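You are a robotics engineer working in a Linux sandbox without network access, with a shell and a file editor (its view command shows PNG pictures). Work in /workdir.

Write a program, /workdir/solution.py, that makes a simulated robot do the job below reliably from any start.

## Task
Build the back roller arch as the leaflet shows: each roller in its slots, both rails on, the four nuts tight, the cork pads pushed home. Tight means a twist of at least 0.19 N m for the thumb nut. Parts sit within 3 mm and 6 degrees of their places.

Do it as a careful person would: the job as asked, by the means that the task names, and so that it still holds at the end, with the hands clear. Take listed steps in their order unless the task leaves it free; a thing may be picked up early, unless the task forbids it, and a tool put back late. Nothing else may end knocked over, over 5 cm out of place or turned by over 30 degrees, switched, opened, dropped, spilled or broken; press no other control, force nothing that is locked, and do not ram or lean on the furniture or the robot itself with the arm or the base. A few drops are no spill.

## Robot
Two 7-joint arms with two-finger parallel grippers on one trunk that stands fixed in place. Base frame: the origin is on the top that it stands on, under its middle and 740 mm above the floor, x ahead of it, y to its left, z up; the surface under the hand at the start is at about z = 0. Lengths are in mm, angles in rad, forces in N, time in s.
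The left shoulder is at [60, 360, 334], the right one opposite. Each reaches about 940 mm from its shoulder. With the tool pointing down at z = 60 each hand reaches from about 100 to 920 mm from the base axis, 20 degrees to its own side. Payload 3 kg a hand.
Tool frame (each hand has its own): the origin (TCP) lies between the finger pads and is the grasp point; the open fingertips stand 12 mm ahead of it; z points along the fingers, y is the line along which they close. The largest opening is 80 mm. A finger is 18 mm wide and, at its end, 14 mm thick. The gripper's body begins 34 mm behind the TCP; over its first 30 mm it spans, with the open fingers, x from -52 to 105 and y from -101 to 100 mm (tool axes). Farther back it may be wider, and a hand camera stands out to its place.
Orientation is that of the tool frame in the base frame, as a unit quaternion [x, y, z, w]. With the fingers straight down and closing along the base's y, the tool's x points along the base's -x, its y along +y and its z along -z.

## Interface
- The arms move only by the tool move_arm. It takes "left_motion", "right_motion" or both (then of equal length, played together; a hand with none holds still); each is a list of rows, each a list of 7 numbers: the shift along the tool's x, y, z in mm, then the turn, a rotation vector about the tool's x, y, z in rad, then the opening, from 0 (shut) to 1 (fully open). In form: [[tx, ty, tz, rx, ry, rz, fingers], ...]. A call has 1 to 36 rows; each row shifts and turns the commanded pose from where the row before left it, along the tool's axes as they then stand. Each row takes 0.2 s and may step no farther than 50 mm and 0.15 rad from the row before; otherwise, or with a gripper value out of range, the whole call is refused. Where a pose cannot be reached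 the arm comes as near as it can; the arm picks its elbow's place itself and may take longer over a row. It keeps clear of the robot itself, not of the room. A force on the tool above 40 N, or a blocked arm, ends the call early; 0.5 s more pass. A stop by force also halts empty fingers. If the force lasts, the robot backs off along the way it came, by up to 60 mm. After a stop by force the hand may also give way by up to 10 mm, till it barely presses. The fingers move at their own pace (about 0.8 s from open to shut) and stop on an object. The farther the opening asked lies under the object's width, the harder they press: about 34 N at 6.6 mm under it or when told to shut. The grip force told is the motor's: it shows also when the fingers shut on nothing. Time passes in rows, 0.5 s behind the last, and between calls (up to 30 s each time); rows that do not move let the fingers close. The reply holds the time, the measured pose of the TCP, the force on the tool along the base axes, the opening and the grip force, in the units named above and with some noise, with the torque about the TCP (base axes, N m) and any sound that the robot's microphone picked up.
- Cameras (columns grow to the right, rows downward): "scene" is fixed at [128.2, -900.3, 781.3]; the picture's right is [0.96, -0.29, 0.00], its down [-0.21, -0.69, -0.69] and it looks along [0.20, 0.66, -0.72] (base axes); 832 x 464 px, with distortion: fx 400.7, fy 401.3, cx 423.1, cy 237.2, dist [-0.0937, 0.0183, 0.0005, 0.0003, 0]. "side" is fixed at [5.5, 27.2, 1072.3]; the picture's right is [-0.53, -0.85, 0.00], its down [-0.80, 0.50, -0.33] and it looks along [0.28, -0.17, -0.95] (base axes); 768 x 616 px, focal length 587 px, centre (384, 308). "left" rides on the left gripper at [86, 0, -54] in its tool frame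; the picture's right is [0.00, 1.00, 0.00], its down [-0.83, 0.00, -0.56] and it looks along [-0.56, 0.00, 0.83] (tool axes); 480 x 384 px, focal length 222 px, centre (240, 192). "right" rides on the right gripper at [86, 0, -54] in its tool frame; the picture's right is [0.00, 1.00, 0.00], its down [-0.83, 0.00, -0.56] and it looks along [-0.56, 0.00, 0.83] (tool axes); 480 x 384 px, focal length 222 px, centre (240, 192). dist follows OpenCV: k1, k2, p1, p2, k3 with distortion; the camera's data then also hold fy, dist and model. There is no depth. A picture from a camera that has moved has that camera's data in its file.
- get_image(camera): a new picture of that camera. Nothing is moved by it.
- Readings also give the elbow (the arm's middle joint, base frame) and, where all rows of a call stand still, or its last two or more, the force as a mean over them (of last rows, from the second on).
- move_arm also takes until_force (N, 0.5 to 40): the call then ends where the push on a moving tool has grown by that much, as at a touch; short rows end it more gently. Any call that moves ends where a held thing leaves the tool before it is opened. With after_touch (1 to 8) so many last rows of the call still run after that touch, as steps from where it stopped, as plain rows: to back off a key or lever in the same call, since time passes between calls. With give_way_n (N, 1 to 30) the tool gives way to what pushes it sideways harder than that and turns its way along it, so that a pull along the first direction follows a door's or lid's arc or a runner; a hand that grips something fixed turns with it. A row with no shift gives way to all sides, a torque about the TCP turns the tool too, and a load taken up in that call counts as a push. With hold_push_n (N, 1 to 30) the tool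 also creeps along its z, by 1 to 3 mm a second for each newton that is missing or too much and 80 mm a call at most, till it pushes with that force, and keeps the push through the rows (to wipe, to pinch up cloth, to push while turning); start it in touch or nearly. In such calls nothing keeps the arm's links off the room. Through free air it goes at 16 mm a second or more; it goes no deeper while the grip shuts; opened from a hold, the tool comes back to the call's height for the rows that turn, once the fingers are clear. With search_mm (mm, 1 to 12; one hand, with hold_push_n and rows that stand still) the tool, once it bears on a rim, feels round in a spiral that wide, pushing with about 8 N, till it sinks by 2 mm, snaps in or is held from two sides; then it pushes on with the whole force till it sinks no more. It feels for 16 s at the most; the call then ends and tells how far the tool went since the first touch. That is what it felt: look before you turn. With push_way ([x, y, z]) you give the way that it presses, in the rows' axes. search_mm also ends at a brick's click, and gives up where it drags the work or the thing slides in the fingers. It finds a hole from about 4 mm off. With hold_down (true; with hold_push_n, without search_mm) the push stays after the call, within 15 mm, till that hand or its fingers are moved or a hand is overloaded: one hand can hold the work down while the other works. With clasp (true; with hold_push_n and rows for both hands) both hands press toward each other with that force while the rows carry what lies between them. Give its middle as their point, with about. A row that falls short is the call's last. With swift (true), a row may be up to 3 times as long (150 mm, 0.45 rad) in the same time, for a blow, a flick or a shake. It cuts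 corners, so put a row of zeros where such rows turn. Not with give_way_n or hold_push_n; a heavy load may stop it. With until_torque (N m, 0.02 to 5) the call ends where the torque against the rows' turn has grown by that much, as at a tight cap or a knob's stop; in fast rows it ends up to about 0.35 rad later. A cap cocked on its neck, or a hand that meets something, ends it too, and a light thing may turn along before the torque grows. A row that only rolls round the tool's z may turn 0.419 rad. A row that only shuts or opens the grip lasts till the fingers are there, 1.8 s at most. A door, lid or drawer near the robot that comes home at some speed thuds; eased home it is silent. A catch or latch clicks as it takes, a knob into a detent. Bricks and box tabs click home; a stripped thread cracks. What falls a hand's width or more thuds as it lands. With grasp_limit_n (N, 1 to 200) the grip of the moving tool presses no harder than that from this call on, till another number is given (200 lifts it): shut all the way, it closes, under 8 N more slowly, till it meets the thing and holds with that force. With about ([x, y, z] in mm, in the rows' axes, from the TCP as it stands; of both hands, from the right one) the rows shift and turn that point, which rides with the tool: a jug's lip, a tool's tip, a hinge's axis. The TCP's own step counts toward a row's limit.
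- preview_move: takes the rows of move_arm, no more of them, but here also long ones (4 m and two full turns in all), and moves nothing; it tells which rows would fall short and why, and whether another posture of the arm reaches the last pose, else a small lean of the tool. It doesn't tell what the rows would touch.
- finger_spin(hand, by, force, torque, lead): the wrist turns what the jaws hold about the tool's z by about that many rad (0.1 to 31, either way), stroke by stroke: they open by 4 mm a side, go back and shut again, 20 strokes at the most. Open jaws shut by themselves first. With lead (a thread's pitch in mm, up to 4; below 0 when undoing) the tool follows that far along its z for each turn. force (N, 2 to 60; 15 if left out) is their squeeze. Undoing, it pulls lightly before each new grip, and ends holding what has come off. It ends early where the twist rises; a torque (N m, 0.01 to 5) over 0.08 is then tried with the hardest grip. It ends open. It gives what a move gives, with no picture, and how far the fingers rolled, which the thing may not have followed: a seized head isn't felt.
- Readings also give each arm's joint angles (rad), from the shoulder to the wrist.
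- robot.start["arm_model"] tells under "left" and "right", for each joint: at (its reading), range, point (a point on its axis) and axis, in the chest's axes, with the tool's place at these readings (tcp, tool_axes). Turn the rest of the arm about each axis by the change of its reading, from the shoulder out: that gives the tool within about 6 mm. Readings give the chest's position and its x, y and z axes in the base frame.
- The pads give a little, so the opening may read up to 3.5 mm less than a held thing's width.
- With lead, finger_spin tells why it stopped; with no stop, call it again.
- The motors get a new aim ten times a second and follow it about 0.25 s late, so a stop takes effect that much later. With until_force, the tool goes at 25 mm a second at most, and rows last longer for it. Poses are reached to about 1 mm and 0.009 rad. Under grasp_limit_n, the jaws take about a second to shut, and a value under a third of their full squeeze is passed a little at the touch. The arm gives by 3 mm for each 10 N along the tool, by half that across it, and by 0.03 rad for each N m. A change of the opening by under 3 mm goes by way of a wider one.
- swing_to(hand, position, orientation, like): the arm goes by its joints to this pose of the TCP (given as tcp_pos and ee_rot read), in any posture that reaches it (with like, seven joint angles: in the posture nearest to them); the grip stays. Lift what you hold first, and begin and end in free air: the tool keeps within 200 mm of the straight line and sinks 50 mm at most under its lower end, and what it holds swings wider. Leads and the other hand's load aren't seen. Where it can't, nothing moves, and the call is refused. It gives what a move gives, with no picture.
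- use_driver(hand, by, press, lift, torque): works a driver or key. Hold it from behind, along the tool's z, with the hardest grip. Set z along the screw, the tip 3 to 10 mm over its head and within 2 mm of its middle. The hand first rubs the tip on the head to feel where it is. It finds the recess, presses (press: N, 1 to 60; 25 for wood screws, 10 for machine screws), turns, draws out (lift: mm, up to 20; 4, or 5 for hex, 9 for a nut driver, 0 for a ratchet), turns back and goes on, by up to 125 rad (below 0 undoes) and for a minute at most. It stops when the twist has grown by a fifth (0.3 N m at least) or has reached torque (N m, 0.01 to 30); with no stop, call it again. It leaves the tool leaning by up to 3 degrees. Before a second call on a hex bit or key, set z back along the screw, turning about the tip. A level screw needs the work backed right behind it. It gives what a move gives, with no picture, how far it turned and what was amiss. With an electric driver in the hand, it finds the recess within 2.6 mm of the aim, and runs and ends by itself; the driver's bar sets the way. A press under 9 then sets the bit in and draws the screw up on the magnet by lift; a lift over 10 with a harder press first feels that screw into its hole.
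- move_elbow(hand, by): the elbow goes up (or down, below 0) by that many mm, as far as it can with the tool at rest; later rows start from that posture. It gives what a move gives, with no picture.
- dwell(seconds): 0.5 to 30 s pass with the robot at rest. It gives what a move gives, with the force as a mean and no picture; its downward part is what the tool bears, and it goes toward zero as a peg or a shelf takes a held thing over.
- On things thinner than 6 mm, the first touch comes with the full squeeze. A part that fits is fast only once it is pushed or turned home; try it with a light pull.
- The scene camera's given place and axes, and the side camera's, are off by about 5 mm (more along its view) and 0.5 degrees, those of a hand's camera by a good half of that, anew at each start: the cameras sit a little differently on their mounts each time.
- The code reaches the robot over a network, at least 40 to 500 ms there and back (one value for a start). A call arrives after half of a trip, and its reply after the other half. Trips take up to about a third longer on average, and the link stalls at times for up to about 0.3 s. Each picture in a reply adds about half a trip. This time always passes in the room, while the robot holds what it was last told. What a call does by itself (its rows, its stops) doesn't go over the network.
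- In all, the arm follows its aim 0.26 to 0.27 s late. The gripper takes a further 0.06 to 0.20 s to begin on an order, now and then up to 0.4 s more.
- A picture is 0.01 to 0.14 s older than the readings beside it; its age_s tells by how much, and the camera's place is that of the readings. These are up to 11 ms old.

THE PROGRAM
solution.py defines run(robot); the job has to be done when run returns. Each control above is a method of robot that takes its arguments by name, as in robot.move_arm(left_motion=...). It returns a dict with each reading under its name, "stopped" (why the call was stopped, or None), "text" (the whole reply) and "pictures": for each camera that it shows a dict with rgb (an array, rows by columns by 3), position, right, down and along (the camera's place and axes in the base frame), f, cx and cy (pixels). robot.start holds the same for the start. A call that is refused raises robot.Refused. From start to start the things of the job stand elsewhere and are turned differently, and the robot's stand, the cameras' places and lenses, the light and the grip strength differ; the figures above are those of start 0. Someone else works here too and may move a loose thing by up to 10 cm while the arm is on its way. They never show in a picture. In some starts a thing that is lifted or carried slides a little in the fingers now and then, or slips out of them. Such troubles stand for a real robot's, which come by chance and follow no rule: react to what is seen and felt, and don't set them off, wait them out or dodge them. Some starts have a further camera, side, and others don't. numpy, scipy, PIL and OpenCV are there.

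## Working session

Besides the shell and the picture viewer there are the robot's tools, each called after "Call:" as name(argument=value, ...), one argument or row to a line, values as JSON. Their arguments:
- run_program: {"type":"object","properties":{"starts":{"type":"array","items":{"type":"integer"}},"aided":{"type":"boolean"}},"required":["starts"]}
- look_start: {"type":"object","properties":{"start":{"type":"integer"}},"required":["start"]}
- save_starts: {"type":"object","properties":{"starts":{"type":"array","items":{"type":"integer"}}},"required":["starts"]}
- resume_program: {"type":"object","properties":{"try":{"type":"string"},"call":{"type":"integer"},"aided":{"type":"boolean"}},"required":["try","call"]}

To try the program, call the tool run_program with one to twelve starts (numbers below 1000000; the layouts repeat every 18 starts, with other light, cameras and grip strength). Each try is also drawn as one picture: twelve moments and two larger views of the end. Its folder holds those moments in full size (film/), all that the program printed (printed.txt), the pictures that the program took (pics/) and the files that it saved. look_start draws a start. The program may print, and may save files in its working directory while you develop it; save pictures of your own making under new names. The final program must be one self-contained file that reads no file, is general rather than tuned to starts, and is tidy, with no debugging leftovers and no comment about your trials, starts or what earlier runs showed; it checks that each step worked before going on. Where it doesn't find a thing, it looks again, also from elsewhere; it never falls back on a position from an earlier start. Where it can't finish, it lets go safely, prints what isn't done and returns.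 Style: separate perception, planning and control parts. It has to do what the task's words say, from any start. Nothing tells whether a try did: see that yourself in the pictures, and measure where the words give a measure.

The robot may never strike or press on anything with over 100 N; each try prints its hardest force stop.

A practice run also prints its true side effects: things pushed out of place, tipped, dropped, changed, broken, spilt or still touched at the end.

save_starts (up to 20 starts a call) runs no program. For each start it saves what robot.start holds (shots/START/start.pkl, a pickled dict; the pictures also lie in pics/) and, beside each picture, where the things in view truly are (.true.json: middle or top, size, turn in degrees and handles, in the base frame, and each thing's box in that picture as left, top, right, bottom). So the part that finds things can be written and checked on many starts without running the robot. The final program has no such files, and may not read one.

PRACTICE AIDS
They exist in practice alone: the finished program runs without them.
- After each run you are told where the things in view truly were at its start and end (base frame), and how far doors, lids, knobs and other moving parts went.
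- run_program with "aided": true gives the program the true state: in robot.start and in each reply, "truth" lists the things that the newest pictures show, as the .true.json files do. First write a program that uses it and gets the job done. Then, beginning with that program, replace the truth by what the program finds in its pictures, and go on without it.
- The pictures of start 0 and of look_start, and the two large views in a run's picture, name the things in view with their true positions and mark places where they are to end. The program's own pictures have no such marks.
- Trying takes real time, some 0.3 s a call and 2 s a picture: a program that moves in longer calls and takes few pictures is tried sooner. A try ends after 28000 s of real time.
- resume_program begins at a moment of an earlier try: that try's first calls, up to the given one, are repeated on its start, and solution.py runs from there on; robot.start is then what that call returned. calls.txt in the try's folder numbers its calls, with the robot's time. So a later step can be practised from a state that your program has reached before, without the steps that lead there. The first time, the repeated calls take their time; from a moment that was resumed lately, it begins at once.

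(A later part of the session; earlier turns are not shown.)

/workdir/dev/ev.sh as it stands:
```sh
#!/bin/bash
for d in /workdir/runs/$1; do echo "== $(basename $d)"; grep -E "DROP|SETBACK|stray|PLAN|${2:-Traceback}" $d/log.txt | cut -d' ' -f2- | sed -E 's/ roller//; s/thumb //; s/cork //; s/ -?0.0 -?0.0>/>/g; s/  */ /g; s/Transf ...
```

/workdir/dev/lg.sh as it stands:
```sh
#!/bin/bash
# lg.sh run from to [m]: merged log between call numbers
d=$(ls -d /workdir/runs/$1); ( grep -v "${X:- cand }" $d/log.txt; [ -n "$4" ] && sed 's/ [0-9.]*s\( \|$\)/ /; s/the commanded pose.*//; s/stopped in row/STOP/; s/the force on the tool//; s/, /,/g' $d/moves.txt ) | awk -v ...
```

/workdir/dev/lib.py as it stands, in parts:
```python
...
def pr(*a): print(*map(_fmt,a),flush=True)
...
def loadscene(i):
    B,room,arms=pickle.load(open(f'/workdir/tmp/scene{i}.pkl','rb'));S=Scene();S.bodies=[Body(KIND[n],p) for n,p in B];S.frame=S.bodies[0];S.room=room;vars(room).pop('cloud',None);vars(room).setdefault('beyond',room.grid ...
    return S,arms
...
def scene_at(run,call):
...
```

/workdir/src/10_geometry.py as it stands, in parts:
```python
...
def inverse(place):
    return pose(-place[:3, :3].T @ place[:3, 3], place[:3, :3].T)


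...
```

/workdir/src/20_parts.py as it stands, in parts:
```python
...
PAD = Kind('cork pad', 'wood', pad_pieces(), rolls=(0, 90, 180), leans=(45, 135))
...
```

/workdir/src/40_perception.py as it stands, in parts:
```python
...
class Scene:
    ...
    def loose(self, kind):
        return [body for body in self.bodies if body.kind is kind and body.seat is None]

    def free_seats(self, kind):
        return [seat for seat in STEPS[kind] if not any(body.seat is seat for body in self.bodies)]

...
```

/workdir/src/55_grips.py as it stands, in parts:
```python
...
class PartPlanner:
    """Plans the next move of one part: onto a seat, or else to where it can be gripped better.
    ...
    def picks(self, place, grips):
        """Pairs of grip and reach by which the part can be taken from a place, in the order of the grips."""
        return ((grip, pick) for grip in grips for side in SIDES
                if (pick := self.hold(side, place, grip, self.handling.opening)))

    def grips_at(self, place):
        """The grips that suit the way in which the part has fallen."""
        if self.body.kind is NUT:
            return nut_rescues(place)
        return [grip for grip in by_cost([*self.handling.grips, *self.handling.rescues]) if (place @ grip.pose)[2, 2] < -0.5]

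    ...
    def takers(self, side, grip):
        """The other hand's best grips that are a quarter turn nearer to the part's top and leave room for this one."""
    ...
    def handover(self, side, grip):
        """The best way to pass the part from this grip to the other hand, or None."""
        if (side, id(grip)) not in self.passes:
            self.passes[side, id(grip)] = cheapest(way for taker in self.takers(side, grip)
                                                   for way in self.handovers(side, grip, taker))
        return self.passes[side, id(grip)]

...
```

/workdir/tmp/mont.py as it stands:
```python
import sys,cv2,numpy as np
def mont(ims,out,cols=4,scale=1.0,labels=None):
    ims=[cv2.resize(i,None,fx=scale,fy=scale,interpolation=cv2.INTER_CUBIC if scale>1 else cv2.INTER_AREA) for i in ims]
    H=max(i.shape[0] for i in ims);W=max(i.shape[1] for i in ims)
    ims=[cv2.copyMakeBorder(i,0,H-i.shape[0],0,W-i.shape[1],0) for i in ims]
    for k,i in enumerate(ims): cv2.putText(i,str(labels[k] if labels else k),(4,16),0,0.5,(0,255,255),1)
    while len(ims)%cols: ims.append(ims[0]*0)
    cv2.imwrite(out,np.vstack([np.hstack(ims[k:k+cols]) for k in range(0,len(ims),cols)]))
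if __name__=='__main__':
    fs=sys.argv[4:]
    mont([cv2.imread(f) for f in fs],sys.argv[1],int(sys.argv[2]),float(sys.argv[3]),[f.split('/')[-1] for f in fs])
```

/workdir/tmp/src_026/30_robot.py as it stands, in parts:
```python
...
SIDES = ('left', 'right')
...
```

Call:
run_program(
  starts=[111,115,117,124],
  aided=true,
)

```text
start 111: the program ran to its end; ended at 1925 s after 1122 calls; force stops 0; side effects: none; picture: runs/029_start111/film.png
truly, at the start (base frame, mm): arch frame middle [326.0, -182.0, 37.0], turned -89.0 degrees; smooth roller middle [356.0, 134.0, 18.0], turned -169.0 degrees; ridged roller middle [286.0, 237.0, 18.0], turned -4.0 degrees; ball roller middle [270.0, -404.0, 24.0], turned -90.0 degrees; ridged roller middle [270.0, -460.0, 24.0], turned -90.0 degrees; ball roller middle [182.0, 59.0, 24.0], turned -90.0 degrees; ridged roller middle [270.0, -572.0, 24.0], turned -90.0 degrees; smooth roller middle [334.0, -634.0, 18.0], turned -89.0 degrees; curved rail middle [198.0, -176.0, 26.0], turned -86.0 degrees; cork pad middle [452.0, 49.0, 14.0], turned -86.0 degrees; curved rail middle [471.0, -205.0, 26.0], turned -93.0 degrees; cork pad middle [465.0, 167.0, 14.0], turned -167.0 degrees; thumb nut middle [423.0, -452.0, 8.0], turned 81.0 degrees; thumb nut middle [589.0, -459.0, 8.0], turned 3.0 degrees; thumb nut middle [416.0, -506.0, 8.0], turned 86.0 degrees; thumb nut middle [598.0, -406.0, 8.0], turned 29.0 degrees
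truly, at the end (base frame, mm): arch frame middle [322.0, -169.0, 37.0], turned -87.0 degrees; smooth roller middle [328.0, -289.0, 37.0], turned 94.0 degrees; ridged roller middle [319.0, -90.0, 54.0], turned 94.0 degrees; ball roller middle [325.0, -209.0, 65.0], turned -87.0 degrees; ridged roller middle [326.0, -249.0, 54.0], turned -87.0 degrees; ball roller middle [321.0, -130.0, 64.0], turned -87.0 degrees; ridged roller middle [323.0, -169.0, 68.0], turned -87.0 degrees; smooth roller middle [317.0, -50.0, 37.0], turned -86.0 degrees; curved rail middle [388.0, -166.0, 56.0], turned 93.0 degrees; cork pad middle [314.0, -3.0, 40.0], turned 93.0 degrees; curved rail middle [256.0, -173.0, 56.0], turned -87.0 degrees; cork pad middle [330.0, -336.0, 40.0], turned -87.0 degrees; thumb nut middle [428.0, -458.0, 11.0], turned 77.0 degrees; thumb nut middle [589.0, -459.0, 8.0], turned 3.0 degrees; thumb nut middle [416.0, -506.0, 8.0], turned 86.0 degrees; thumb nut middle [598.0, -406.0, 8.0], turned 29.0 degrees
Setback: a ridged roller slipped out of the fingers.
Setback: something has been moved.
Setback: a ball roller slipped out of the fingers.
Setback: a ball roller slipped out of the fingers.
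Setback: the frame or the part in the fingers has shifted.
Setback: a smooth roller slipped out of the fingers.
Setback: a rail slipped out of the fingers.
Setback: a rail slipped out of the fingers.
Setback: a frame could not be slid along.
Setback: a cork pad slipped out of the fingers.
Setback: something has been moved.
Setback: a cork pad slipped out of the fingers.
Setback: a cork pad slipped out of the fingers.
Setback: a frame could not be slid along.
The arch is built.

start 115: the program ran to its end; ended at 1679 s after 830 calls; force stops 0; side effects: none; picture: runs/029_start115/film.png
truly, at the start (base frame, mm): arch frame middle [350.0, -174.0, 37.0], turned -89.0 degrees; smooth roller middle [290.0, 108.0, 24.0], turned -87.0 degrees; ridged roller middle [287.0, 164.0, 24.0], turned -87.0 degrees; ball roller middle [260.0, -411.0, 24.0], turned -83.0 degrees; ridged roller middle [267.0, -466.0, 24.0], turned -83.0 degrees; ball roller middle [294.0, 52.0, 24.0], turned -87.0 degrees; ridged roller middle [305.0, -688.0, 18.0], turned -180.0 degrees; smooth roller middle [501.0, -637.0, 18.0], turned 121.0 degrees; curved rail middle [213.0, -173.0, 26.0], turned -90.0 degrees; cork pad middle [329.0, 249.0, 14.0], turned -133.0 degrees; curved rail middle [465.0, -180.0, 26.0], turned -90.0 degrees; cork pad middle [574.0, 196.0, 14.0], turned -178.0 degrees; thumb nut middle [163.0, -239.0, 8.0], turned 150.0 degrees; thumb nut middle [617.0, -443.0, 8.0], turned -113.0 degrees; thumb nut middle [405.0, -409.0, 8.0], turned -39.0 degrees; thumb nut middle [563.0, -502.0, 8.0], turned -48.0 degrees
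truly, at the end (base frame, mm): arch frame middle [316.0, -174.0, 37.0], turned -89.0 degrees; smooth roller middle [318.0, 94.0, 24.0], turned -88.0 degrees; ridged roller middle [316.0, -94.0, 54.0], turned 91.0 degrees; ball roller middle [323.0, -378.0, 16.0], turned 92.0 degrees; ridged roller middle [318.0, -253.0, 54.0], turned -89.0 degrees; ball roller middle [315.0, -133.0, 64.0], turned 91.0 degrees; ridged roller middle [315.0, -174.0, 68.0], turned -89.0 degrees; smooth roller middle [501.0, -637.0, 18.0], turned 121.0 degrees; curved rail middle [213.0, -173.0, 26.0], turned -90.0 degrees; cork pad middle [329.0, 249.0, 14.0], turned -133.0 degrees; curved rail middle [465.0, -180.0, 26.0], turned -90.0 degrees; cork pad middle [574.0, 196.0, 14.0], turned -178.0 degrees; thumb nut middle [163.0, -239.0, 8.0], turned 150.0 degrees; thumb nut middle [617.0, -443.0, 8.0], turned -113.0 degrees; thumb nut middle [405.0, -409.0, 8.0], turned -39.0 degrees; thumb nut middle [563.0, -502.0, 8.0], turned -48.0 degrees
Setback: a ridged roller slipped out of the fingers.
Setback: something has been moved.
Setback: a ball roller slipped out of the fingers.
Setback: no way was found to fetch a ball roller.
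Setback: no way was found to fetch a ball roller.
Setback: no way was found to fetch a ball roller.
Setback: no way was found to fetch a ball roller.
Setback: no way was found to fetch a ball roller.
Setback: no way was found to fetch a ball roller.
Setback: no way was found to fetch a ball roller.
Setback: no way was found to fetch a ball roller.
Setback: no way was found to fetch a ball roller.
Setback: no way was found to fetch a ball roller.
Setback: no way was found to fetch a ball roller.
Setback: no way was found to fetch a ball roller.
Setback: no way was found to fetch a ball roller.
Setback: no way was found to fetch a ball roller.
Setback: no way was found to fetch a ball roller.
Setback: no way was found to fetch a ball roller.
Not done: 1 x ball roller, 2 x smooth roller, 2 x rail, 2 x cork pad.

start 117: the program ran to its end; ended at 1165 s after 601 calls; force stops 0; side effects: none; picture: runs/029_start117/film.png
truly, at the start (base frame, mm): arch frame middle [364.0, -160.0, 37.0], turned -90.0 degrees; smooth roller middle [295.0, 120.0, 24.0], turned -90.0 degrees; ridged roller middle [293.0, 237.0, 18.0], turned -100.0 degrees; ball roller middle [298.0, -407.0, 24.0], turned -92.0 degrees; ridged roller middle [296.0, -462.0, 24.0], turned -92.0 degrees; ball roller middle [295.0, 64.0, 24.0], turned -90.0 degrees; ridged roller middle [248.0, -684.0, 18.0], turned 36.0 degrees; smooth roller middle [294.0, -518.0, 24.0], turned -92.0 degrees; curved rail middle [184.0, -245.0, 26.0], turned -90.0 degrees; cork pad middle [523.0, 75.0, 14.0], turned -88.0 degrees; curved rail middle [473.0, -180.0, 26.0], turned -89.0 degrees; cork pad middle [609.0, 166.0, 14.0], turned -106.0 degrees; thumb nut middle [419.0, -434.0, 8.0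], turned -154.0 degrees; thumb nut middle [587.0, -448.0, 8.0], turned 112.0 degrees; thumb nut middle [497.0, -581.0, 8.0], turned 15.0 degrees; thumb nut middle [408.0, -519.0, 8.0], turned 71.0 degrees
truly, at the end (base frame, mm): arch frame middle [301.0, -159.0, 37.0], turned -91.0 degrees; smooth roller middle [304.0, -39.0, 37.0], turned 89.0 degrees; ridged roller middle [304.0, -80.0, 54.0], turned -91.0 degrees; ball roller middle [301.0, -199.0, 65.0], turned -91.0 degrees; ridged roller middle [301.0, -159.0, 68.0], turned 89.0 degrees; ball roller middle [303.0, -120.0, 65.0], turned -91.0 degrees; ridged roller middle [301.0, -239.0, 54.0], turned 89.0 degrees; smooth roller middle [358.0, -298.0, 43.0], turned 72.0 degrees; curved rail middle [184.0, -245.0, 26.0], turned -90.0 degrees; cork pad middle [523.0, 75.0, 14.0], turned -88.0 degrees; curved rail middle [473.0, -180.0, 26.0], turned -89.0 degrees; cork pad middle [609.0, 166.0, 14.0], turned -106.0 degrees; thumb nut middle [419.0, -434.0, 8.0], turned -154.0 degrees; thumb nut middle [587.0, -448.0, 8.0], turned 112.0 degrees; thumb nut middle [497.0, -581.0, 8.0], turned 15.0 degrees; thumb nut middle [407.0, -521.0, 8.0], turned 71.0 degrees
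Setback: a ridged roller slipped out of the fingers.
Setback: a ball roller slipped out of the fingers.
Setback: a smooth roller slipped out of the fingers.
Setback: no way was found to fetch a smooth roller.
Setback: no way was found to fetch a smooth roller.
Setback: no way was found to fetch a smooth roller.
Setback: no way was found to fetch a smooth roller.
Setback: no way was found to fetch a smooth roller.
Setback: no way was found to fetch a smooth roller.
Setback: no way was found to fetch a smooth roller.
Setback: no way was found to fetch a smooth roller.
Setback: no way was found to fetch a smooth roller.
Setback: no way was found to fetch a smooth roller.
Setback: no way was found to fetch a smooth roller.
Not done: 1 x smooth roller, 2 x rail, 2 x cork pad.

start 124: the program ran to its end; ended at 2424 s after 1235 calls; force stops 0; side effects: none; picture: runs/029_start124/film.png
truly, at the start (base frame, mm): arch frame middle [331.0, -184.0, 37.0], turned -88.0 degrees; smooth roller middle [231.0, 106.0, 24.0], turned -98.0 degrees; ball roller middle [301.0, -410.0, 24.0], turned -89.0 degrees; ridged roller middle [303.0, -466.0, 24.0], turned -89.0 degrees; ball roller middle [224.0, 50.0, 24.0], turned -98.0 degrees; ridged roller middle [212.0, -642.0, 18.0], turned -97.0 degrees; smooth roller middle [304.0, -522.0, 24.0], turned -89.0 degrees; curved rail middle [214.0, -181.0, 26.0], turned -92.0 degrees; cork pad middle [422.0, 86.0, 14.0], turned -110.0 degrees; curved rail middle [454.0, -200.0, 26.0], turned -88.0 degrees; cork pad middle [534.0, 186.0, 14.0], turned 162.0 degrees; thumb nut middle [443.0, -468.0, 8.0], turned -68.0 degrees; thumb nut middle [635.0, -422.0, 8.0], turned 95.0 degrees; thumb nut middle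 [418.0, -536.0, 8.0], turned 50.0 degrees; thumb nut middle [533.0, -484.0, 8.0], turned -165.0 degrees; arch leaflet middle [618.0, -152.0, 133.0], turned -91.0 degrees
truly, at the end (base frame, mm): arch frame middle [337.0, -185.0, 37.0], turned -88.0 degrees; smooth roller middle [331.0, -65.0, 37.0], turned -88.0 degrees; ridged roller middle [333.0, -105.0, 54.0], turned -87.0 degrees; ball roller middle [337.0, -225.0, 64.0], turned -88.0 degrees; ridged roller middle [336.0, -185.0, 68.0], turned -88.0 degrees; ball roller middle [334.0, -145.0, 64.0], turned 92.0 degrees; ridged roller middle [340.0, -264.0, 54.0], turned 92.0 degrees; smooth roller middle [342.0, -305.0, 37.0], turned -88.0 degrees; curved rail middle [271.0, -188.0, 56.0], turned -88.0 degrees; cork pad middle [329.0, -18.0, 40.0], turned 93.0 degrees; curved rail middle [402.0, -183.0, 56.0], turned -88.0 degrees; cork pad middle [444.0, 139.0, 14.0], turned -41.0 degrees; thumb nut middle [455.0, -426.0, 8.0], turned -64.0 degrees; thumb nut middle [635.0, -422.0, 8.0], turned 95.0 degrees; thumb nut middle [423.0, -544.0, 8.0], turned 44.0 degrees; thumb nut middle [533.0, -484.0, 8.0], turned -165.0 degrees
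Setback: a ridged roller slipped out of the fingers.
Setback: a ridged roller slipped out of the fingers.
Setback: a frame could not be slid along.
Setback: a ball roller slipped out of the fingers.
Setback: a smooth roller slipped out of the fingers.
Setback: a smooth roller slipped out of the fingers.
Setback: a smooth roller could not be gripped.
Setback: a smooth roller could not be gripped.
Setback: a smooth roller could not be gripped.
Setback: a rail slipped out of the fingers.
Setback: a rail slipped out of the fingers.
Setback: a frame could not be slid along.
Setback: a cork pad slipped out of the fingers.
Setback: a cork pad slipped out of the fingers.
Setback: a cork pad could not be set down.
Setback: a cork pad could not be set down.
Setback: a cork pad could not be set down.
Setback: a cork pad could not be set down.
Setback: a cork pad could not be set down.
Setback: a cork pad could not be set down.
Setback: a cork pad could not be set down.
Setback: a cork pad could not be set down.
Setback: a cork pad could not be set down.
Setback: a cork pad slipped out of the fingers.
Not done: 1 x cork pad.
```

```bash
cd /workdir && for s in 111 115 117 124; do W=150 dev/ev.sh "029*$s" | grep -v "PLAN.* -> \[" | head -44; done
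```

```text
== 029_start111
#65 FORCED DROP ridged <357 58 148|50 0 -1>
#69 SETBACK a ridged slipped
#87 stray ridged<403 17 18|-44> tilt 0.00 q0.80 s0.1 ERR [-0.2 0 0. ] yaw -0.4 tilt 100
#102 stray smooth<435 150 18|-78> tilt 0.00 q0.65 s0.1 ERR [-0.3 0 0.1] yaw 0.4 tilt 98
#151 PLAN pad<452 48 0|4> left <476 50 13|4> -> aside <588 159 16|-120> 28.99
#158 SETBACK something has been moved
#175 stray pad<471 55 0|-1> tilt 0.00 q0.80 s0.1 ERR [0.1 0 0.2] yaw -0.3 tilt 0
#175 PLAN shove frame<325 -182 0|-89> left <325 -182 68|-179> [-30. -0. 0.] 20 9
#220 PLAN shove frame<289 -182 -0|-88> left <289 -182 68|1> [60. 1. -0.] 20 5
#255 FORCED DROP ball <293 -93 157|-127 -4 3>
#259 SETBACK a ball slipped
#280 stray ball<268 -19 34|-35 -25 -0> tilt 25.56 q0.76 s0.2 ERR [-0.2 0 -0.1] yaw -16.3 tilt 138
#293 SETBACK a ball slipped
#311 stray ball<269 -396 33|-5 2 -0> tilt 2.11 q0.77 s0.2 ERR [0.2 0 0. ] yaw -0.4 tilt 24
#334 PLAN shove ball<268 -19 34|-35 -25 -0> right <318 -55 69|144> [-54. 26. 0.] 28 22
#361 stray ball<211 8 23|-33 -10 -0> tilt 10.50 q0.74 s0.2 ERR [0.4 0 0.6] yaw -6.2 tilt 148
#383 SETBACK the frame or the part in the fingers has shifted
#412 FORCED DROP smooth <455 -407 181|74 1 9>
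#416 SETBACK a smooth slipped
#433 stray smooth<523 -402 18|-63> tilt 0.00 q0.72 s0.1 ERR [-0.1 -0 0.1] yaw -0.3 tilt 127
#457 PLAN shove smooth<435 150 18|-78> left <422 216 23|-78> [-39. -8. -0.] 28 24
#487 stray smooth<388 140 18|-78> tilt 0.00 q0.57 s0.1 ERR [-0.3 0 0.1] yaw -0.3 tilt 101
#572 FORCED DROP rail <471 -227 194|-93 0 0>
#576 SETBACK a rail slipped
#594 stray rail<471 -206 0|87> tilt 0.00 q0.79 s0.1 ERR [-0.3 -0 0. ] yaw 0.1 tilt 0
#609 FORCED DROP rail <468 -205 143|-92 -0 -0>
#613 SETBACK a rail slipped
#632 stray rail<468 -183 0|87> tilt 0.00 q0.76 s0.1 ERR [-0.5 0 0. ] yaw -0.4 tilt 0
#671 PLAN shove frame<343 -168 -0|-87> left <343 -168 68|2> [60. 3. -0.] 20 5
#684 SETBACK a frame could not be slid along
#708 FORCED DROP pad <347 2 143|-174 -0 -33>
#712 SETBACK a pad slipped
#727 stray pad<373 116 17|-19 -0 90> tilt 90.00 q0.81 s0.1 ERR [-0.5 -0. 0.1] yaw 0.2 tilt 92
#760 PLAN rescue pad<373 116 17|-19 -0 90> left <393 94 22|-19 -0 -10> 24.11
#773 PLAN pad<373 115 66|-20 0 90> left None -> aside <396 137 26|-150> 22.26
#797 stray pad<424 139 17|-149 0 90> tilt 90.00 q0.81 s0.1 ERR [-0.6 0 0.1] yaw 0.2 tilt 92
#797 PLAN rescue pad<424 139 17|-149 0 90> left <417 151 17|-149> 22.09
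#801 SETBACK something has been moved
#816 stray pad<386 55 17|-141 0 90> tilt 90.00 q0.81 s0.1 ERR [-0.3 0 0.1] yaw 0.2 tilt 92
#816 PLAN rescue pad<386 55 17|-141 0 90> right <399 84 20|-141 -33 -0> 19.29
#830 PLAN handover right <337 -21 318|158 -28 -49> <302 21 321|164 21 52> 22.39
#843 PLAN pad<311 -5 308|134 -5 47> left None -> aside <446 150 19|-0 40 0> 7.82
#872 stray pad<420 150 0|-0> tilt 0.00 q0.82 s0.1 ERR [0.3 0 0.2] yaw -0.2 tilt 0
== 029_start115
#88 FORCED DROP ridged <301 135 130|162 0 1>
#92 SETBACK a ridged slipped
#110 stray ridged<294 175 38|12 -11 0> tilt 11.77 q0.68 s0.2 ERR [ 0.2 -0 -0.3] yaw 1.8 tilt 165
#160 PLAN shove frame<350 -173 -0|-88> right <350 -173 68|1> [-30. -1. 0.] 20 10
#184 SETBACK something has been moved
#224 stray ball<463 328 25|-69 -16 -0> tilt 16.10 q0.17 s0.8 ERR [142.1 291 1.7] yaw 18.6 tilt 30
#233 stray ball<322 42 18|-7> tilt 0.00 q0.21 s0.2 ERR [ 1. 5.5 -6. ] yaw -9.0 tilt 30
#283 stray ball<440 355 18|-87> tilt 0.00 q0.10 s0.3 ERR [119. 318.1 -6. ] yaw 0.6 tilt 30
#294 stray ball<322 48 18|-18> tilt 0.00 q0.24 s0.2 ERR [ 1.9 11 -6. ] yaw -20.4 tilt 30
#303 stray smooth<317 93 18|1> tilt 0.00 q0.38 s0.1 ERR [-0.4 -0 -5.9] yaw -0.1 tilt 21
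#314 FORCED DROP ball <301 -358 131|-174 -4 7>
#318 SETBACK a ball slipped
#336 stray ball<323 -378 18|2> tilt 0.00 q0.62 s0.1 ERR [ 0.3 -0 2. ] yaw 0.6 tilt 110
#336 SETBACK no way was found to fetch a ball
#376 stray ball<434 375 23|-88 9 -0> tilt 9.67 q0.18 s0.5 ERR [113.7 338 -0.5] yaw -0.9 tilt 30
#386 stray ball<324 38 18|0> tilt 0.00 q0.24 s0.2 ERR [ 3.6 1 -6. ] yaw -1.5 tilt 30
#386 SETBACK no way was found to fetch a ball
#414 stray ball<442 400 46|78 38 0> tilt 38.60 q0.29 s0.7 ERR [121.2 363. 22.6] yaw -13.6 tilt 30
#425 stray ball<438 357 22|-83 -1 -0> tilt 1.43 q0.15 s0.6 ERR [117.7 320 -1.9] yaw 4.4 tilt 30
#425 SETBACK no way was found to fetch a ball
#461 stray ball<320 36 26|0 -3 0> tilt 3.79 q0.32 s0.3 ERR [-0.4 -0 2.5] yaw -1.5 tilt 30
#463 stray ball<453 412 38|78 27 0> tilt 27.49 q0.32 s0.6 ERR [132.2 375 14. ] yaw -13.3 tilt 30
#463 SETBACK no way was found to fetch a ball
#500 stray ball<320 37 23|2 -0 0> tilt 0.13 q0.67 s0.3 ERR [-0.1 0 -0.4] yaw 0.3 tilt 30
#526 SETBACK no way was found to fetch a ball
== 029_start117
#66 FORCED DROP ridged <406 -557 123|-37 0 2>
#70 SETBACK a ridged slipped
#85 stray ridged<466 -487 18|-50> tilt 0.00 q0.73 s0.1 ERR [ 0.1 0 -1. ] yaw 0.6 tilt 53
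#159 PLAN shove frame<364 -159 -0|-90> left <364 -159 68|-0> [-60. 0. -0.] 20 5
#193 FORCED DROP ball <319 -350 165|-53 -5 -8>
#197 SETBACK a ball slipped
#215 stray ball<315 -352 30|-65 21 -0> tilt 21.85 q0.74 s0.2 ERR [ 0.2 -0 -0.1] yaw -4.1 tilt 24
#306 FORCED DROP smooth <349 -319 101|164 3 -17>
#310 SETBACK a smooth slipped
#326 stray smooth<358 -298 42|-8 -10 -0> tilt 10.36 q0.59 s0.2 ERR [ 0.4 0. -0.4] yaw 9.6 tilt 45
#326 SETBACK no way was found to fetch a smooth
== 029_start124
#65 FORCED DROP ridged <415 -376 159|-0 0 3>
#69 SETBACK a ridged slipped
#84 stray ridged<462 -492 18|25> tilt 0.00 q0.77 s0.1 ERR [ 0.1 -0 0. ] yaw -0.3 tilt 72
#148 SETBACK a ridged slipped
#163 stray ridged<452 -482 18|28> tilt 0.00 q0.74 s0.1 ERR [-0. -0.4 0. ] yaw -0.1 tilt 145
#191 PLAN shove frame<331 -184 -0|-87> right <331 -184 68|2> [30. 1. -0.] 20 10
#202 SETBACK a frame could not be slid along
#246 FORCED DROP ball <302 -408 123|-178 0 8>
#250 SETBACK a ball slipped
#268 stray ball<300 -409 23|1 -0 0> tilt 0.10 q0.69 s0.2 ERR [-0.1 0 -0.1] yaw -0.3 tilt 0
#315 SETBACK a smooth slipped
#330 stray smooth<231 106 23|-7 0 -0> tilt 0.10 q0.57 s0.2 ERR [ 0.2 0 -0.2] yaw 0.2 tilt 2
#364 FORCED DROP smooth <355 -411 130|2 -2 10>
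#368 SETBACK a smooth slipped
#383 stray smooth<376 -400 37|14 24 0> tilt 24.69 q0.57 s0.2 ERR [-0.4 0 -0.4] yaw -4.2 tilt 26
#383 PLAN shove smooth<376 -400 37|14 24 0> right <318 -415 70|-165 -20 0> [ 5. -19. -0.] 28 30
#409 stray smooth<383 -425 39|14 26 0> tilt 26.27 q0.64 s0.2 ERR [-0.4 0 0.3] yaw -4.9 tilt 28
#416 SETBACK a smooth could not be gripped
#431 stray smooth<382 -425 38|14 26 0> tilt 26.65 q0.62 s0.2 ERR [-0. 0.2 -0] yaw -5.4 tilt 28
#438 SETBACK a smooth could not be gripped
#453 stray smooth<380 -425 38|14 25 0> tilt 25.49 q0.61 s0.2 ERR [ 0.3 0 -0.3] yaw -5.0 tilt 28
#460 SETBACK a smooth could not be gripped
#475 stray smooth<378 -426 38|12 21 0> tilt 21.56 q0.60 s0.2 ERR [-0.1 0 -0.3] yaw -3.8 tilt 24
#503 PLAN shove smooth<378 -426 38|12 21 0> right <318 -439 68|12 20 -0> [12. 16. 0.] 28 25
#528 stray smooth<396 -404 38|11 21 0> tilt 21.81 q0.61 s0.2 ERR [-0.4 0 -0.5] yaw -3.1 tilt 23
#567 FORCED DROP rail <219 -205 159|87 0 -6>
#571 SETBACK a rail slipped
#586 stray rail<221 -184 0|88> tilt 0.00 q0.74 s0.1 ERR [ 0.1 -0 0. ] yaw 0.1 tilt 0
#598 FORCED DROP rail <452 -179 121|-88 -0 -6>
#602 SETBACK a rail slipped
#621 stray rail<452 -201 0|-88> tilt 0.00 q0.87 s0.1 ERR [-0.1 -0 0. ] yaw -0.1 tilt 0
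#708 PLAN shove frame<333 -184 -0|-87> left <333 -184 68|2> [60. 3. -0.] 20 5
#721 SETBACK a frame could not be slid along
#742 FORCED DROP pad <450 123 123|120 -2 0>
#746 SETBACK a pad slipped
#764 stray pad<459 147 28|158> tilt 180.00 q0.80 s0.1 ERR [ 0.6 -0 0.2] yaw 0.2 tilt 180
#796 PLAN rescue pad<459 147 28|158> left <483 137 15|-21> 22.07
#810 PLAN pad<458 146 77|158> left None -> aside <427 136 18|-150> 22.26
#834 stray pad<450 150 28|-150> tilt 180.00 q0.80 s0.1 ERR [-0. -0.5 0] yaw -0.1 tilt 180
#834 PLAN rescue pad<450 150 28|-150> left <472 163 15|29> 22.11
#843 PLAN pad<450 149 78|-150> left None -> aside <427 135 18|-150> 22.26
#868 stray pad<450 149 28|-149> tilt 180.00 q0.83 s0.1 ERR [-0.1 -0 0.2] yaw -0.2 tilt 180
#868 PLAN rescue pad<450 149 28|-149> left <473 162 15|30> 22.11
```

```bash
cd /workdir && dev/lg.sh "029*124" 195 202 m; dev/lg.sh "029*111" 676 684 m;  dev/lg.sh "029*117" 167 172 m; echo; X="cand.*ball\|cand.*smooth" dev/lg.sh "029*115" 178 283 | grep -i "rack\|lost\|trace" | head -20
```

```text
#195 fit frame<331.6 -184.5 -0.0|-87.6> [0.22 0.01] sup 0.73 s 0.07 ERR [ 0.6 -0.5 1.5]
#196 move_ r 1 <331.7 -184.4 118.1|2.1 -0.0 0.3> F [0.4,-0.9,-0.1] M [-0.03,0.03,-0.02] gap 19.7 
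#197 move_ r 11 <331.9 -184.6 67.7|2.2 -0.0 0.2> F [0.1,0.6,-0.3] M [-0.01,0.01,-0.01] gap 19.7 
#198 move_ r 1 <332.1 -184.5 67.9|2.6 -0.0 0.3> F [-0.3,1.6,0.5] M [-0.03,-0.02,-0.02] gap 12.9 
#199 move_ r 8 <333.3 -184.9 67.5|2.6 0.1 0.3> F [4.7,0.2,0.1] M [0.02,0.12,0.03] gap 12.8 STOP 2 (right hand): changed by as much as was asked; 
#200 move_ r 1 <332.2 -185.2 66.2|2.6 -0.2 -0.1> F [0.2,0.9,0.9] M [-0.04,-0.03,0.0] gap 20.2 
#201 move_ r 1 <332.2 -185.2 66.2|2.6 -0.2 -0.1> F [0.0,0.5,0.1] M [0.0,0.02,0.02] gap 20.2 
#202 move_ r 4 <333.3 -185.7 118.1|2.6 -0.2 -0.1> F [0.2,-0.4,0.7] M [0.01,0.04,-0.01] gap 20.2 
#202 lost frame<331.6 -184.5 -0.0|-87.6>
#202 SETBACK a frame could not be slid along
#676 move_ l 1 <343.5 -169.3 117.3|2.5 0.1 0.2> F [-0.5,0.4,0.7] M [-0.02,0.01,-0.02] gap 20.4 
#677 fit frame<343.0 -169.1 -0.0|-87.6> [0.41 0.08] sup 0.66 s 0.13 ERR [-0. -0.1 1.5]
#678 move_ l 1 <342.6 -170.1 117.6|2.5 0.1 0.2> F [0.5,-0.2,0.3] M [0.05,0.03,0.0] gap 20.4 
#679 move_ l 11 <343.6 -169.4 67.7|2.5 0.1 0.2> F [0.1,0.2,-1.3] M [-0.02,0.03,0.0] gap 20.4 
#680 move_ l 1 <343.6 -169.4 67.6|2.5 -0.0 0.2> F [0.4,-0.9,0.0] M [0.02,-0.02,-0.04] gap 13.1 
#681 move_ l 14 <346.8 -169.3 67.2|2.5 0.1 0.2> F [4.1,0.0,0.4] M [0.01,0.02,-0.09] gap 13.0 STOP 3 (left hand): changed by as much as was asked; 
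#682 move_ l 1 <345.5 -169.4 67.3|2.5 0.1 0.2> F [0.8,0.3,0.4] M [-0.01,-0.01,0.0] gap 20.0 
#683 move_ l 1 <345.5 -169.4 67.3|2.5 0.1 0.2> F [0.3,-0.9,-0.9] M [-0.03,-0.03,0.01] gap 20.0 
#684 move_ l 4 <345.0 -169.7 117.1|2.5 0.1 0.1> F [0.5,-0.8,0.0] M [-0.02,0.01,-0.03] gap 20.0 
#684 lost frame<343.0 -169.1 -0.0|-87.6>
#684 SETBACK a frame could not be slid along
#167 move_ l 1 <299.8 -159.0 68.2|-0.5 -0.2 0.3> F [-0.5,-0.2,0.7] M [0.01,0.03,0.03] gap 19.8 
#168 move_ l 1 <299.3 -159.9 68.3|-0.5 0.1 -0.1> F [0.0,-0.6,0.2] M [0.02,0.02,-0.01] gap 19.8 
#169 move_ l 4 <299.5 -159.1 117.9|-0.5 0.1 -0.1> F [0.5,0.1,-0.1] M [-0.03,-0.03,0.01] gap 19.8 
#169 lost frame<307.8 -159.3 -0.0|-90.4>
#170 swing l 0 <304.3 204.5 399.9|13.6 -5.8 4.4> F [0.0,-0.7,-0.1] M [-0.03,0.0,0.0] gap 19.8 
#171 swing l 0 <317.5 787.4 263.7|59.4 5.8 -8.5> F [0.9,0.4,-0.4] M [-0.01,0.01,-0.01] gap 19.8 
#172 swing r 0 <336.6 -206.7 245.5|-60.0 24.1 -0.1> F [-0.2,-0.1,-0.5] M [0.0,0.03,-0.02] gap 20.0 

#184 lost short rack<290.8 108.0 0.0|-86.6>
#184 lost ball<294.1 51.6 24.0|3.5>
#190 trace ball [320.05 35.53 18. ] 0.74
#190 trace ball [ 146.05 -156.47 98.36] 0.17
#214 trace ball [428.05 281.53 50.36] 0.51
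#214 trace ball [320.05 35.53 18. ] 0.45
#239 cand short rack<318.1 92.9 0.0|-87.9> score 0.41 sup 0.45 s 0.09
#239 cand short rack<319.0 67.5 0.0|-87.8> score 0.36 sup 0.14 s 0.14
#239 cand short rack<327.8 34.6 0.0|-76.3> score 0.28 sup 0.15 s 0.20
#239 cand short rack<321.3 12.4 0.0|-87.6> score 0.26 sup 0.24 s 0.18
#239 cand short rack<383.3 98.3 0.0|-0.4> score 0.24 sup 0.10 s 0.26
#245 cand short rack<318.4 92.8 0.0|-87.8> score 0.44 sup 0.48 s 0.07
#245 cand short rack<319.2 68.0 0.0|-87.7> score 0.38 sup 0.18 s 0.11
#245 cand short rack<319.2 15.2 0.0|89.0> score 0.28 sup 0.24 s 0.15
#245 cand short rack<250.9 85.8 0.0|1.0> score 0.24 sup 0.11 s 0.18
#245 cand short rack<383.5 97.7 -0.0|0.2> score 0.23 sup 0.11 s 0.19
#271 lost smooth<291.5 107.6 24.0|2.8>
#271 fit long rack<270.5 -492.7 0.0|-83.2> [1.11 0.10] sup 0.43 s 0.07 
#271 trace ball [438. 348. 29.92] 0.43
#271 trace ball [390. 42. 18.] 0.33
```

```bash
cd /workdir/dev && W=150 ./ev.sh "029*124" | tail -n 22 | head -12; python3 - <<'E'
from lib import *
for run,c in (('029_start124',834),('029_start111',760)):
    S=scene_at(run,c);arms=loadscene(0)[1];F={s:[] for s in SIDES};b=[b for b in S.loose(PAD) if b.has_fallen][0]
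    P=PartPlanner(S,arms,F,b,S.free_seats(PAD));pr(b)
    for g,p in itertools.islice(P.picks(b.pose,P.grips_at(b.pose)),22):
        t=P.takers(p.side,g);h=P.handover(p.side,g)
        pr('  ',p.side,g.cost,inverse(b.pose)@p.tool,p.cost,len(t),h and h.cost)
E
```

```text
#1112 PLAN pad<439 158 77|-122> left None -> aside <426 137 18|-150> 22.26
#1119 SETBACK a pad could not be set down
#1119 PLAN pad<449 150 48|30 0 0> left None -> aside <476 148 18|0> 22.26
#1125 SETBACK a pad could not be set down
#1125 PLAN pad<449 150 48|-179 0 -0> left None -> aside <473 162 17|30 0 -0> 22.30
#1131 SETBACK a pad could not be set down
#1131 PLAN pad<448 150 48|-149 -0 0> left None -> aside <423 151 17|180 0 -0> 22.32
#1138 SETBACK a pad could not be set down
#1138 PLAN pad<450 150 46|-0 -0 0> left None -> aside <478 148 22|-0 24 -0> 22.24
#1146 SETBACK a pad could not be set down
#1146 PLAN pad<450 150 46|179 -0 0> left None -> aside <473 135 23|-30 22 0> 22.26
#1152 SETBACK a pad could not be set down
cork pad<450.0 150.5 28.3|-150.1 0.0 0.0>
   left 0.00 <26.0 0.0 13.2|180.0 0.0 0.0> 0.22 0 None
   right 0.00 <26.0 0.0 13.2|180.0 0.0 0.0> 0.30 0 None
   left 0.00 <0.0 0.0 13.2|180.0 0.0 0.0> 0.24 0 None
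   right 0.00 <0.0 0.0 13.2|180.0 0.0 0.0> 0.30 0 None
   left 1.00 <27.4 0.0 10.9|180.0 20.0 0.0> 0.21 0 None
   right 1.00 <27.4 0.0 10.9|180.0 20.0 0.0> 0.27 0 None
   left 1.00 <27.4 0.0 10.9|-0.0 -20.0 0.0> 0.25 0 None
   right 1.00 <-27.4 0.0 10.9|180.0 -20.0 0.0> 0.55 0 None
   left 1.65 <28.2 0.0 10.3|-0.0 -33.0 0.0> 0.72 4 16.67
   right 1.65 <28.2 0.0 10.3|-0.0 -33.0 0.0> 0.80 4 16.67
   left 2.00 <26.0 0.0 8.2|180.0 -0.0 -10.0> 0.26 0 None
   right 2.00 <26.0 0.0 8.2|180.0 -0.0 -10.0> 0.25 0 None
   left 2.00 <26.0 0.0 8.2|180.0 -0.0 10.0> 0.22 0 None
   right 2.00 <26.0 0.0 8.2|180.0 -0.0 10.0> 0.37 0 None
   left 2.00 <-28.6 0.0 10.3|-0.0 40.0 0.0> 3.26 4 16.79
   right 2.00 <-28.6 0.0 10.3|-0.0 40.0 0.0> 0.96 4 16.80
   left 2.00 <0.0 -0.0 8.2|180.0 -0.0 -10.0> 0.28 0 None
   right 2.00 <0.0 -0.0 8.2|180.0 -0.0 -10.0> 0.26 0 None
   left 2.00 <0.0 -0.0 8.2|180.0 -0.0 10.0> 0.23 0 None
   right 2.00 <0.0 -0.0 8.2|180.0 -0.0 10.0> 0.38 0 None
   left 3.00 <27.4 0.0 5.9|180.0 20.0 -10.0> 0.19 1 19.70
   right 3.00 <27.4 0.0 5.9|180.0 20.0 -10.0> 0.25 1 18.56
cork pad<373.3 116.3 17.1|-19.8 -0.0 90.0>
   left 2.00 <26.0 5.8 14.0|180.0 0.0 -80.0> 0.22 0 None
   right 2.00 <26.0 5.8 14.0|180.0 0.0 -80.0> 0.41 0 None
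   left 2.00 <0.0 5.8 14.0|180.0 0.0 -80.0> 0.27 0 None
   right 2.00 <0.0 5.8 14.0|180.0 0.0 -80.0> 0.43 0 None
   left 3.00 <27.4 8.1 14.0|160.0 0.0 -80.0> 0.18 0 None
   right 3.00 <27.4 8.1 14.0|160.0 0.0 -80.0> 0.33 0 None
   right 3.00 <-27.4 8.1 14.0|-160.0 0.0 -80.0> 1.96 1 22.56
   left 4.00 <28.6 8.7 14.0|140.0 0.0 -80.0> 1.46 1 25.22
   right 4.00 <28.6 8.7 14.0|140.0 0.0 -80.0> 1.62 1 23.71
```

```bash
cd /workdir && dev/lg.sh "029*124" 1103 1119 m | cut -c1-150
```

```text
#1103 swing l 0 <398.9 143.9 213.5|-2.0 17.8 -12.0> F [0.6,0.1,-0.4] M [-0.04,0.03,0.03] gap 45.7 
#1104 swing l 0 <453.3 181.0 74.8|58.0 0.2 -0.1> F [0.1,0.2,0.5] M [0.02,-0.01,0.0] gap 45.7 
#1105 move_ l 1 <453.3 181.1 75.0|57.9 0.2 -0.1> F [0.4,-0.1,-0.6] M [-0.01,-0.04,-0.01] gap 45.7 
#1106 fit pad<440.1 159.0 28.3|-122.2> [0.32 0.03] sup 0.86 s 0.18 ERR [0.1 0. 0.1] yaw -0.2 tilt 180
#1107 move_ l 2 <453.3 180.4 61.4|57.9 0.2 -0.1> F [-0.3,0.2,0.7] M [-0.02,0.0,-0.02] gap 45.7 
#1108 move_ l 6 <453.4 181.7 34.4|57.9 0.2 -0.1> F [0.0,0.0,0.2] M [0.02,-0.02,-0.01] gap 45.7 
#1109 move_ l 6 <454.9 180.8 14.8|57.9 0.2 -0.1> F [0.8,-0.5,-0.1] M [-0.02,0.02,0.01] gap 45.7 
#1110 move_ l 1 <455.0 180.7 14.8|57.9 0.2 -0.1> F [-0.6,0.9,-0.5] M [-0.07,-0.02,0.0] gap 33.4 
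#1111 move_ l 10 <454.0 180.5 64.1|57.9 0.2 -0.1> F [0.4,-0.6,-0.2] M [-0.01,0.05,0.0] gap 32.9 
#1112 move_ l 1 <454.0 180.6 64.0|57.9 0.2 -0.1> F [0.0,0.5,-0.1] M [0.02,0.02,-0.01] gap 32.9 
#1112 PLAN pad<439.1 158.9 77.5|-122.2> left None -> aside <426.7 137.8 18.0|-150.0> 22.26
#1113 swing l 0 <379.3 31.7 127.2|-149.7 0.1 -0.2> F [0.6,-0.2,-0.3] M [-0.03,0.01,-0.01] gap 32.9 
#1114 swing l 0 <426.5 138.1 68.4|-149.7 -0.1 -0.3> F [0.3,-0.2,-0.2] M [0.01,0.0,0.01] gap 32.9 
#1115 move_ l 1 <426.5 138.1 68.2|-149.8 -0.1 -0.3> F [0.9,-0.3,-0.1] M [0.01,0.0,-0.02] gap 32.9 
#1116 nudged 0.19 0.38
#1116 fit pad<449.5 149.9 84.0|30.0 -2.2 0.1> [2.46 2.42] sup 0.19 s 0.58 ERR [ 2. 0.2 22.8] yaw 0.0 tilt 180
#1117 move_ l 1 <425.9 138.5 54.2|-149.8 -0.1 -0.3> F [0.3,-0.7,-1.1] M [-0.02,-0.01,-0.02] gap 32.9 
#1118 move_ l 7 <426.2 138.0 34.8|-149.8 -0.1 -0.3> F [0.5,1.1,1.1] M [0.0,0.01,-0.01] gap 32.9 STOP 6 (left hand): changed by as much as was asked; 
#1119 move_ l 3 <426.5 137.0 65.8|-149.8 -0.1 -0.3> F [0.4,0.3,-0.1] M [0.01,-0.02,0.0] gap 32.9 
#1119 SETBACK a pad could not be set down
#1119 PLAN pad<449.6 150.2 48.2|30.1 0.3 0.1> left None -> aside <476.3 148.9 18.0|0.0> 22.26
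```

```bash
cd /workdir && grep -n "\.opening\|\.release\|\.width\|thickness" src/55_grips.py src/70_skills.py src/80_job.py dev/t23.py dev/t49.py dev/trace.py | cut -c1-190
```

```text
src/55_grips.py:59:    thickness: float = 0.0  # between the fingers that hold it by a grip on its side
src/55_grips.py:88:        turns=FLIPS, headings=[0, 180], heights=[2.5, 17, 27], ends=[(x, 0, 3) for x in both_ways(170)], thickness=6.5,
src/55_grips.py:102:        turns=FLIPS, headings=[0, 90, 180, 270], heights=[4], ends=[(x, 0, 14) for x in both_ways(34)], thickness=27.6,
src/55_grips.py:112:    return abs(gap - (handling.thickness if handling.rescues and sideways > 0.7 else handling.width)) < 3
src/55_grips.py:197:                                     + [(shift(z=up) @ tool, self.handling.width) for up in (12, 30, RAISE)])
src/55_grips.py:205:                if (pick := self.hold(side, place, grip, self.handling.opening)))
src/55_grips.py:215:        put = self.hold(side, shift(z=self.handling.drop) @ self.scene.frame.pose @ seat, grip, self.handling.release)
src/55_grips.py:235:                if (not best or cost < best.cost) and (pick := self.hold(side, place, grip, self.handling.opening)):
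src/55_grips.py:275:            put = self.hold(side, shift(z=3) @ place, grip, self.handling.opening)
src/55_grips.py:308:            gap = min(hands_gap(grip.pose @ shift(z=-mine), taker @ shift(z=-its), self.handling.opening)
src/55_grips.py:353:            put = self.hold(side, shift(z=3) @ place, grip, self.handling.opening)
src/55_grips.py:382:            tool = shift(z=max(0, 1.2 - hand_floor(tool, self.handling.opening))) @ tool
src/55_grips.py:383:            crowding = self.crowding([(shift(z=up) @ tool, self.handling.opening) for up in (0, 20, RAISE)])
src/55_grips.py:443:                                      for way in self.shoves(direction(yaw), pinches, self.handling.opening, worth)])
src/55_grips.py:479:                        for way in self.shoves(sign * self.body.pose[:3, 1], pinches, HANDLING[RIDGED].release, worth))
src/55_grips.py:531:    hand = hand_shape(wish.opening if shoving else planner.handling.opening)
src/70_skills.py:51:        hand.open_to(plan.opening)
src/70_skills.py:60:            hand.open_to(plan.opening)
src/70_skills.py:72:        hand.open_to(handling.opening)
src/70_skills.py:80:            hand.withdraw(handling.opening)
src/70_skills.py:89:            self.let_go(handling.opening)
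src/70_skills.py:131:        self.let_go(HANDLING[body.kind].opening)
src/70_skills.py:137:        opening, away = HANDLING[body.kind].opening + 8, shift(z=-STAND_OFF)
src/70_skills.py:224:        hand.open_to(HANDLING[NUT].release)
src/70_skills.py:229:        return abs(hand.gap - HANDLING[NUT].width) < 3
src/70_skills.py:246:        hand.withdraw(HANDLING[NUT].release)
src/70_skills.py:252:        hand.open_to(HANDLING[NUT].release)
src/70_skills.py:256:        hand.withdraw(HANDLING[NUT].release)
src/70_skills.py:313:            self.let_go(HANDLING[body.kind].release)
src/70_skills.py:348:        self.let_go(HANDLING[body.kind].opening)
dev/t23.py:34:            go(p.pick,p.pick.backed,H.opening,None,'pick');Q[p.pick.side]=p.pick.raised
dev/t23.py:35:            go(p.put,p.put.raised,H.width,(p.body,inverse(p.pick.tool)@p.body.pose),'put');Q[p.put.side]=p.put.backed
dev/trace.py:27:    if isinstance(p, Shove): note('PLAN shove', p.body, p.start.side, p.start.tool, p.way.round(), p.opening, p.cost)
```

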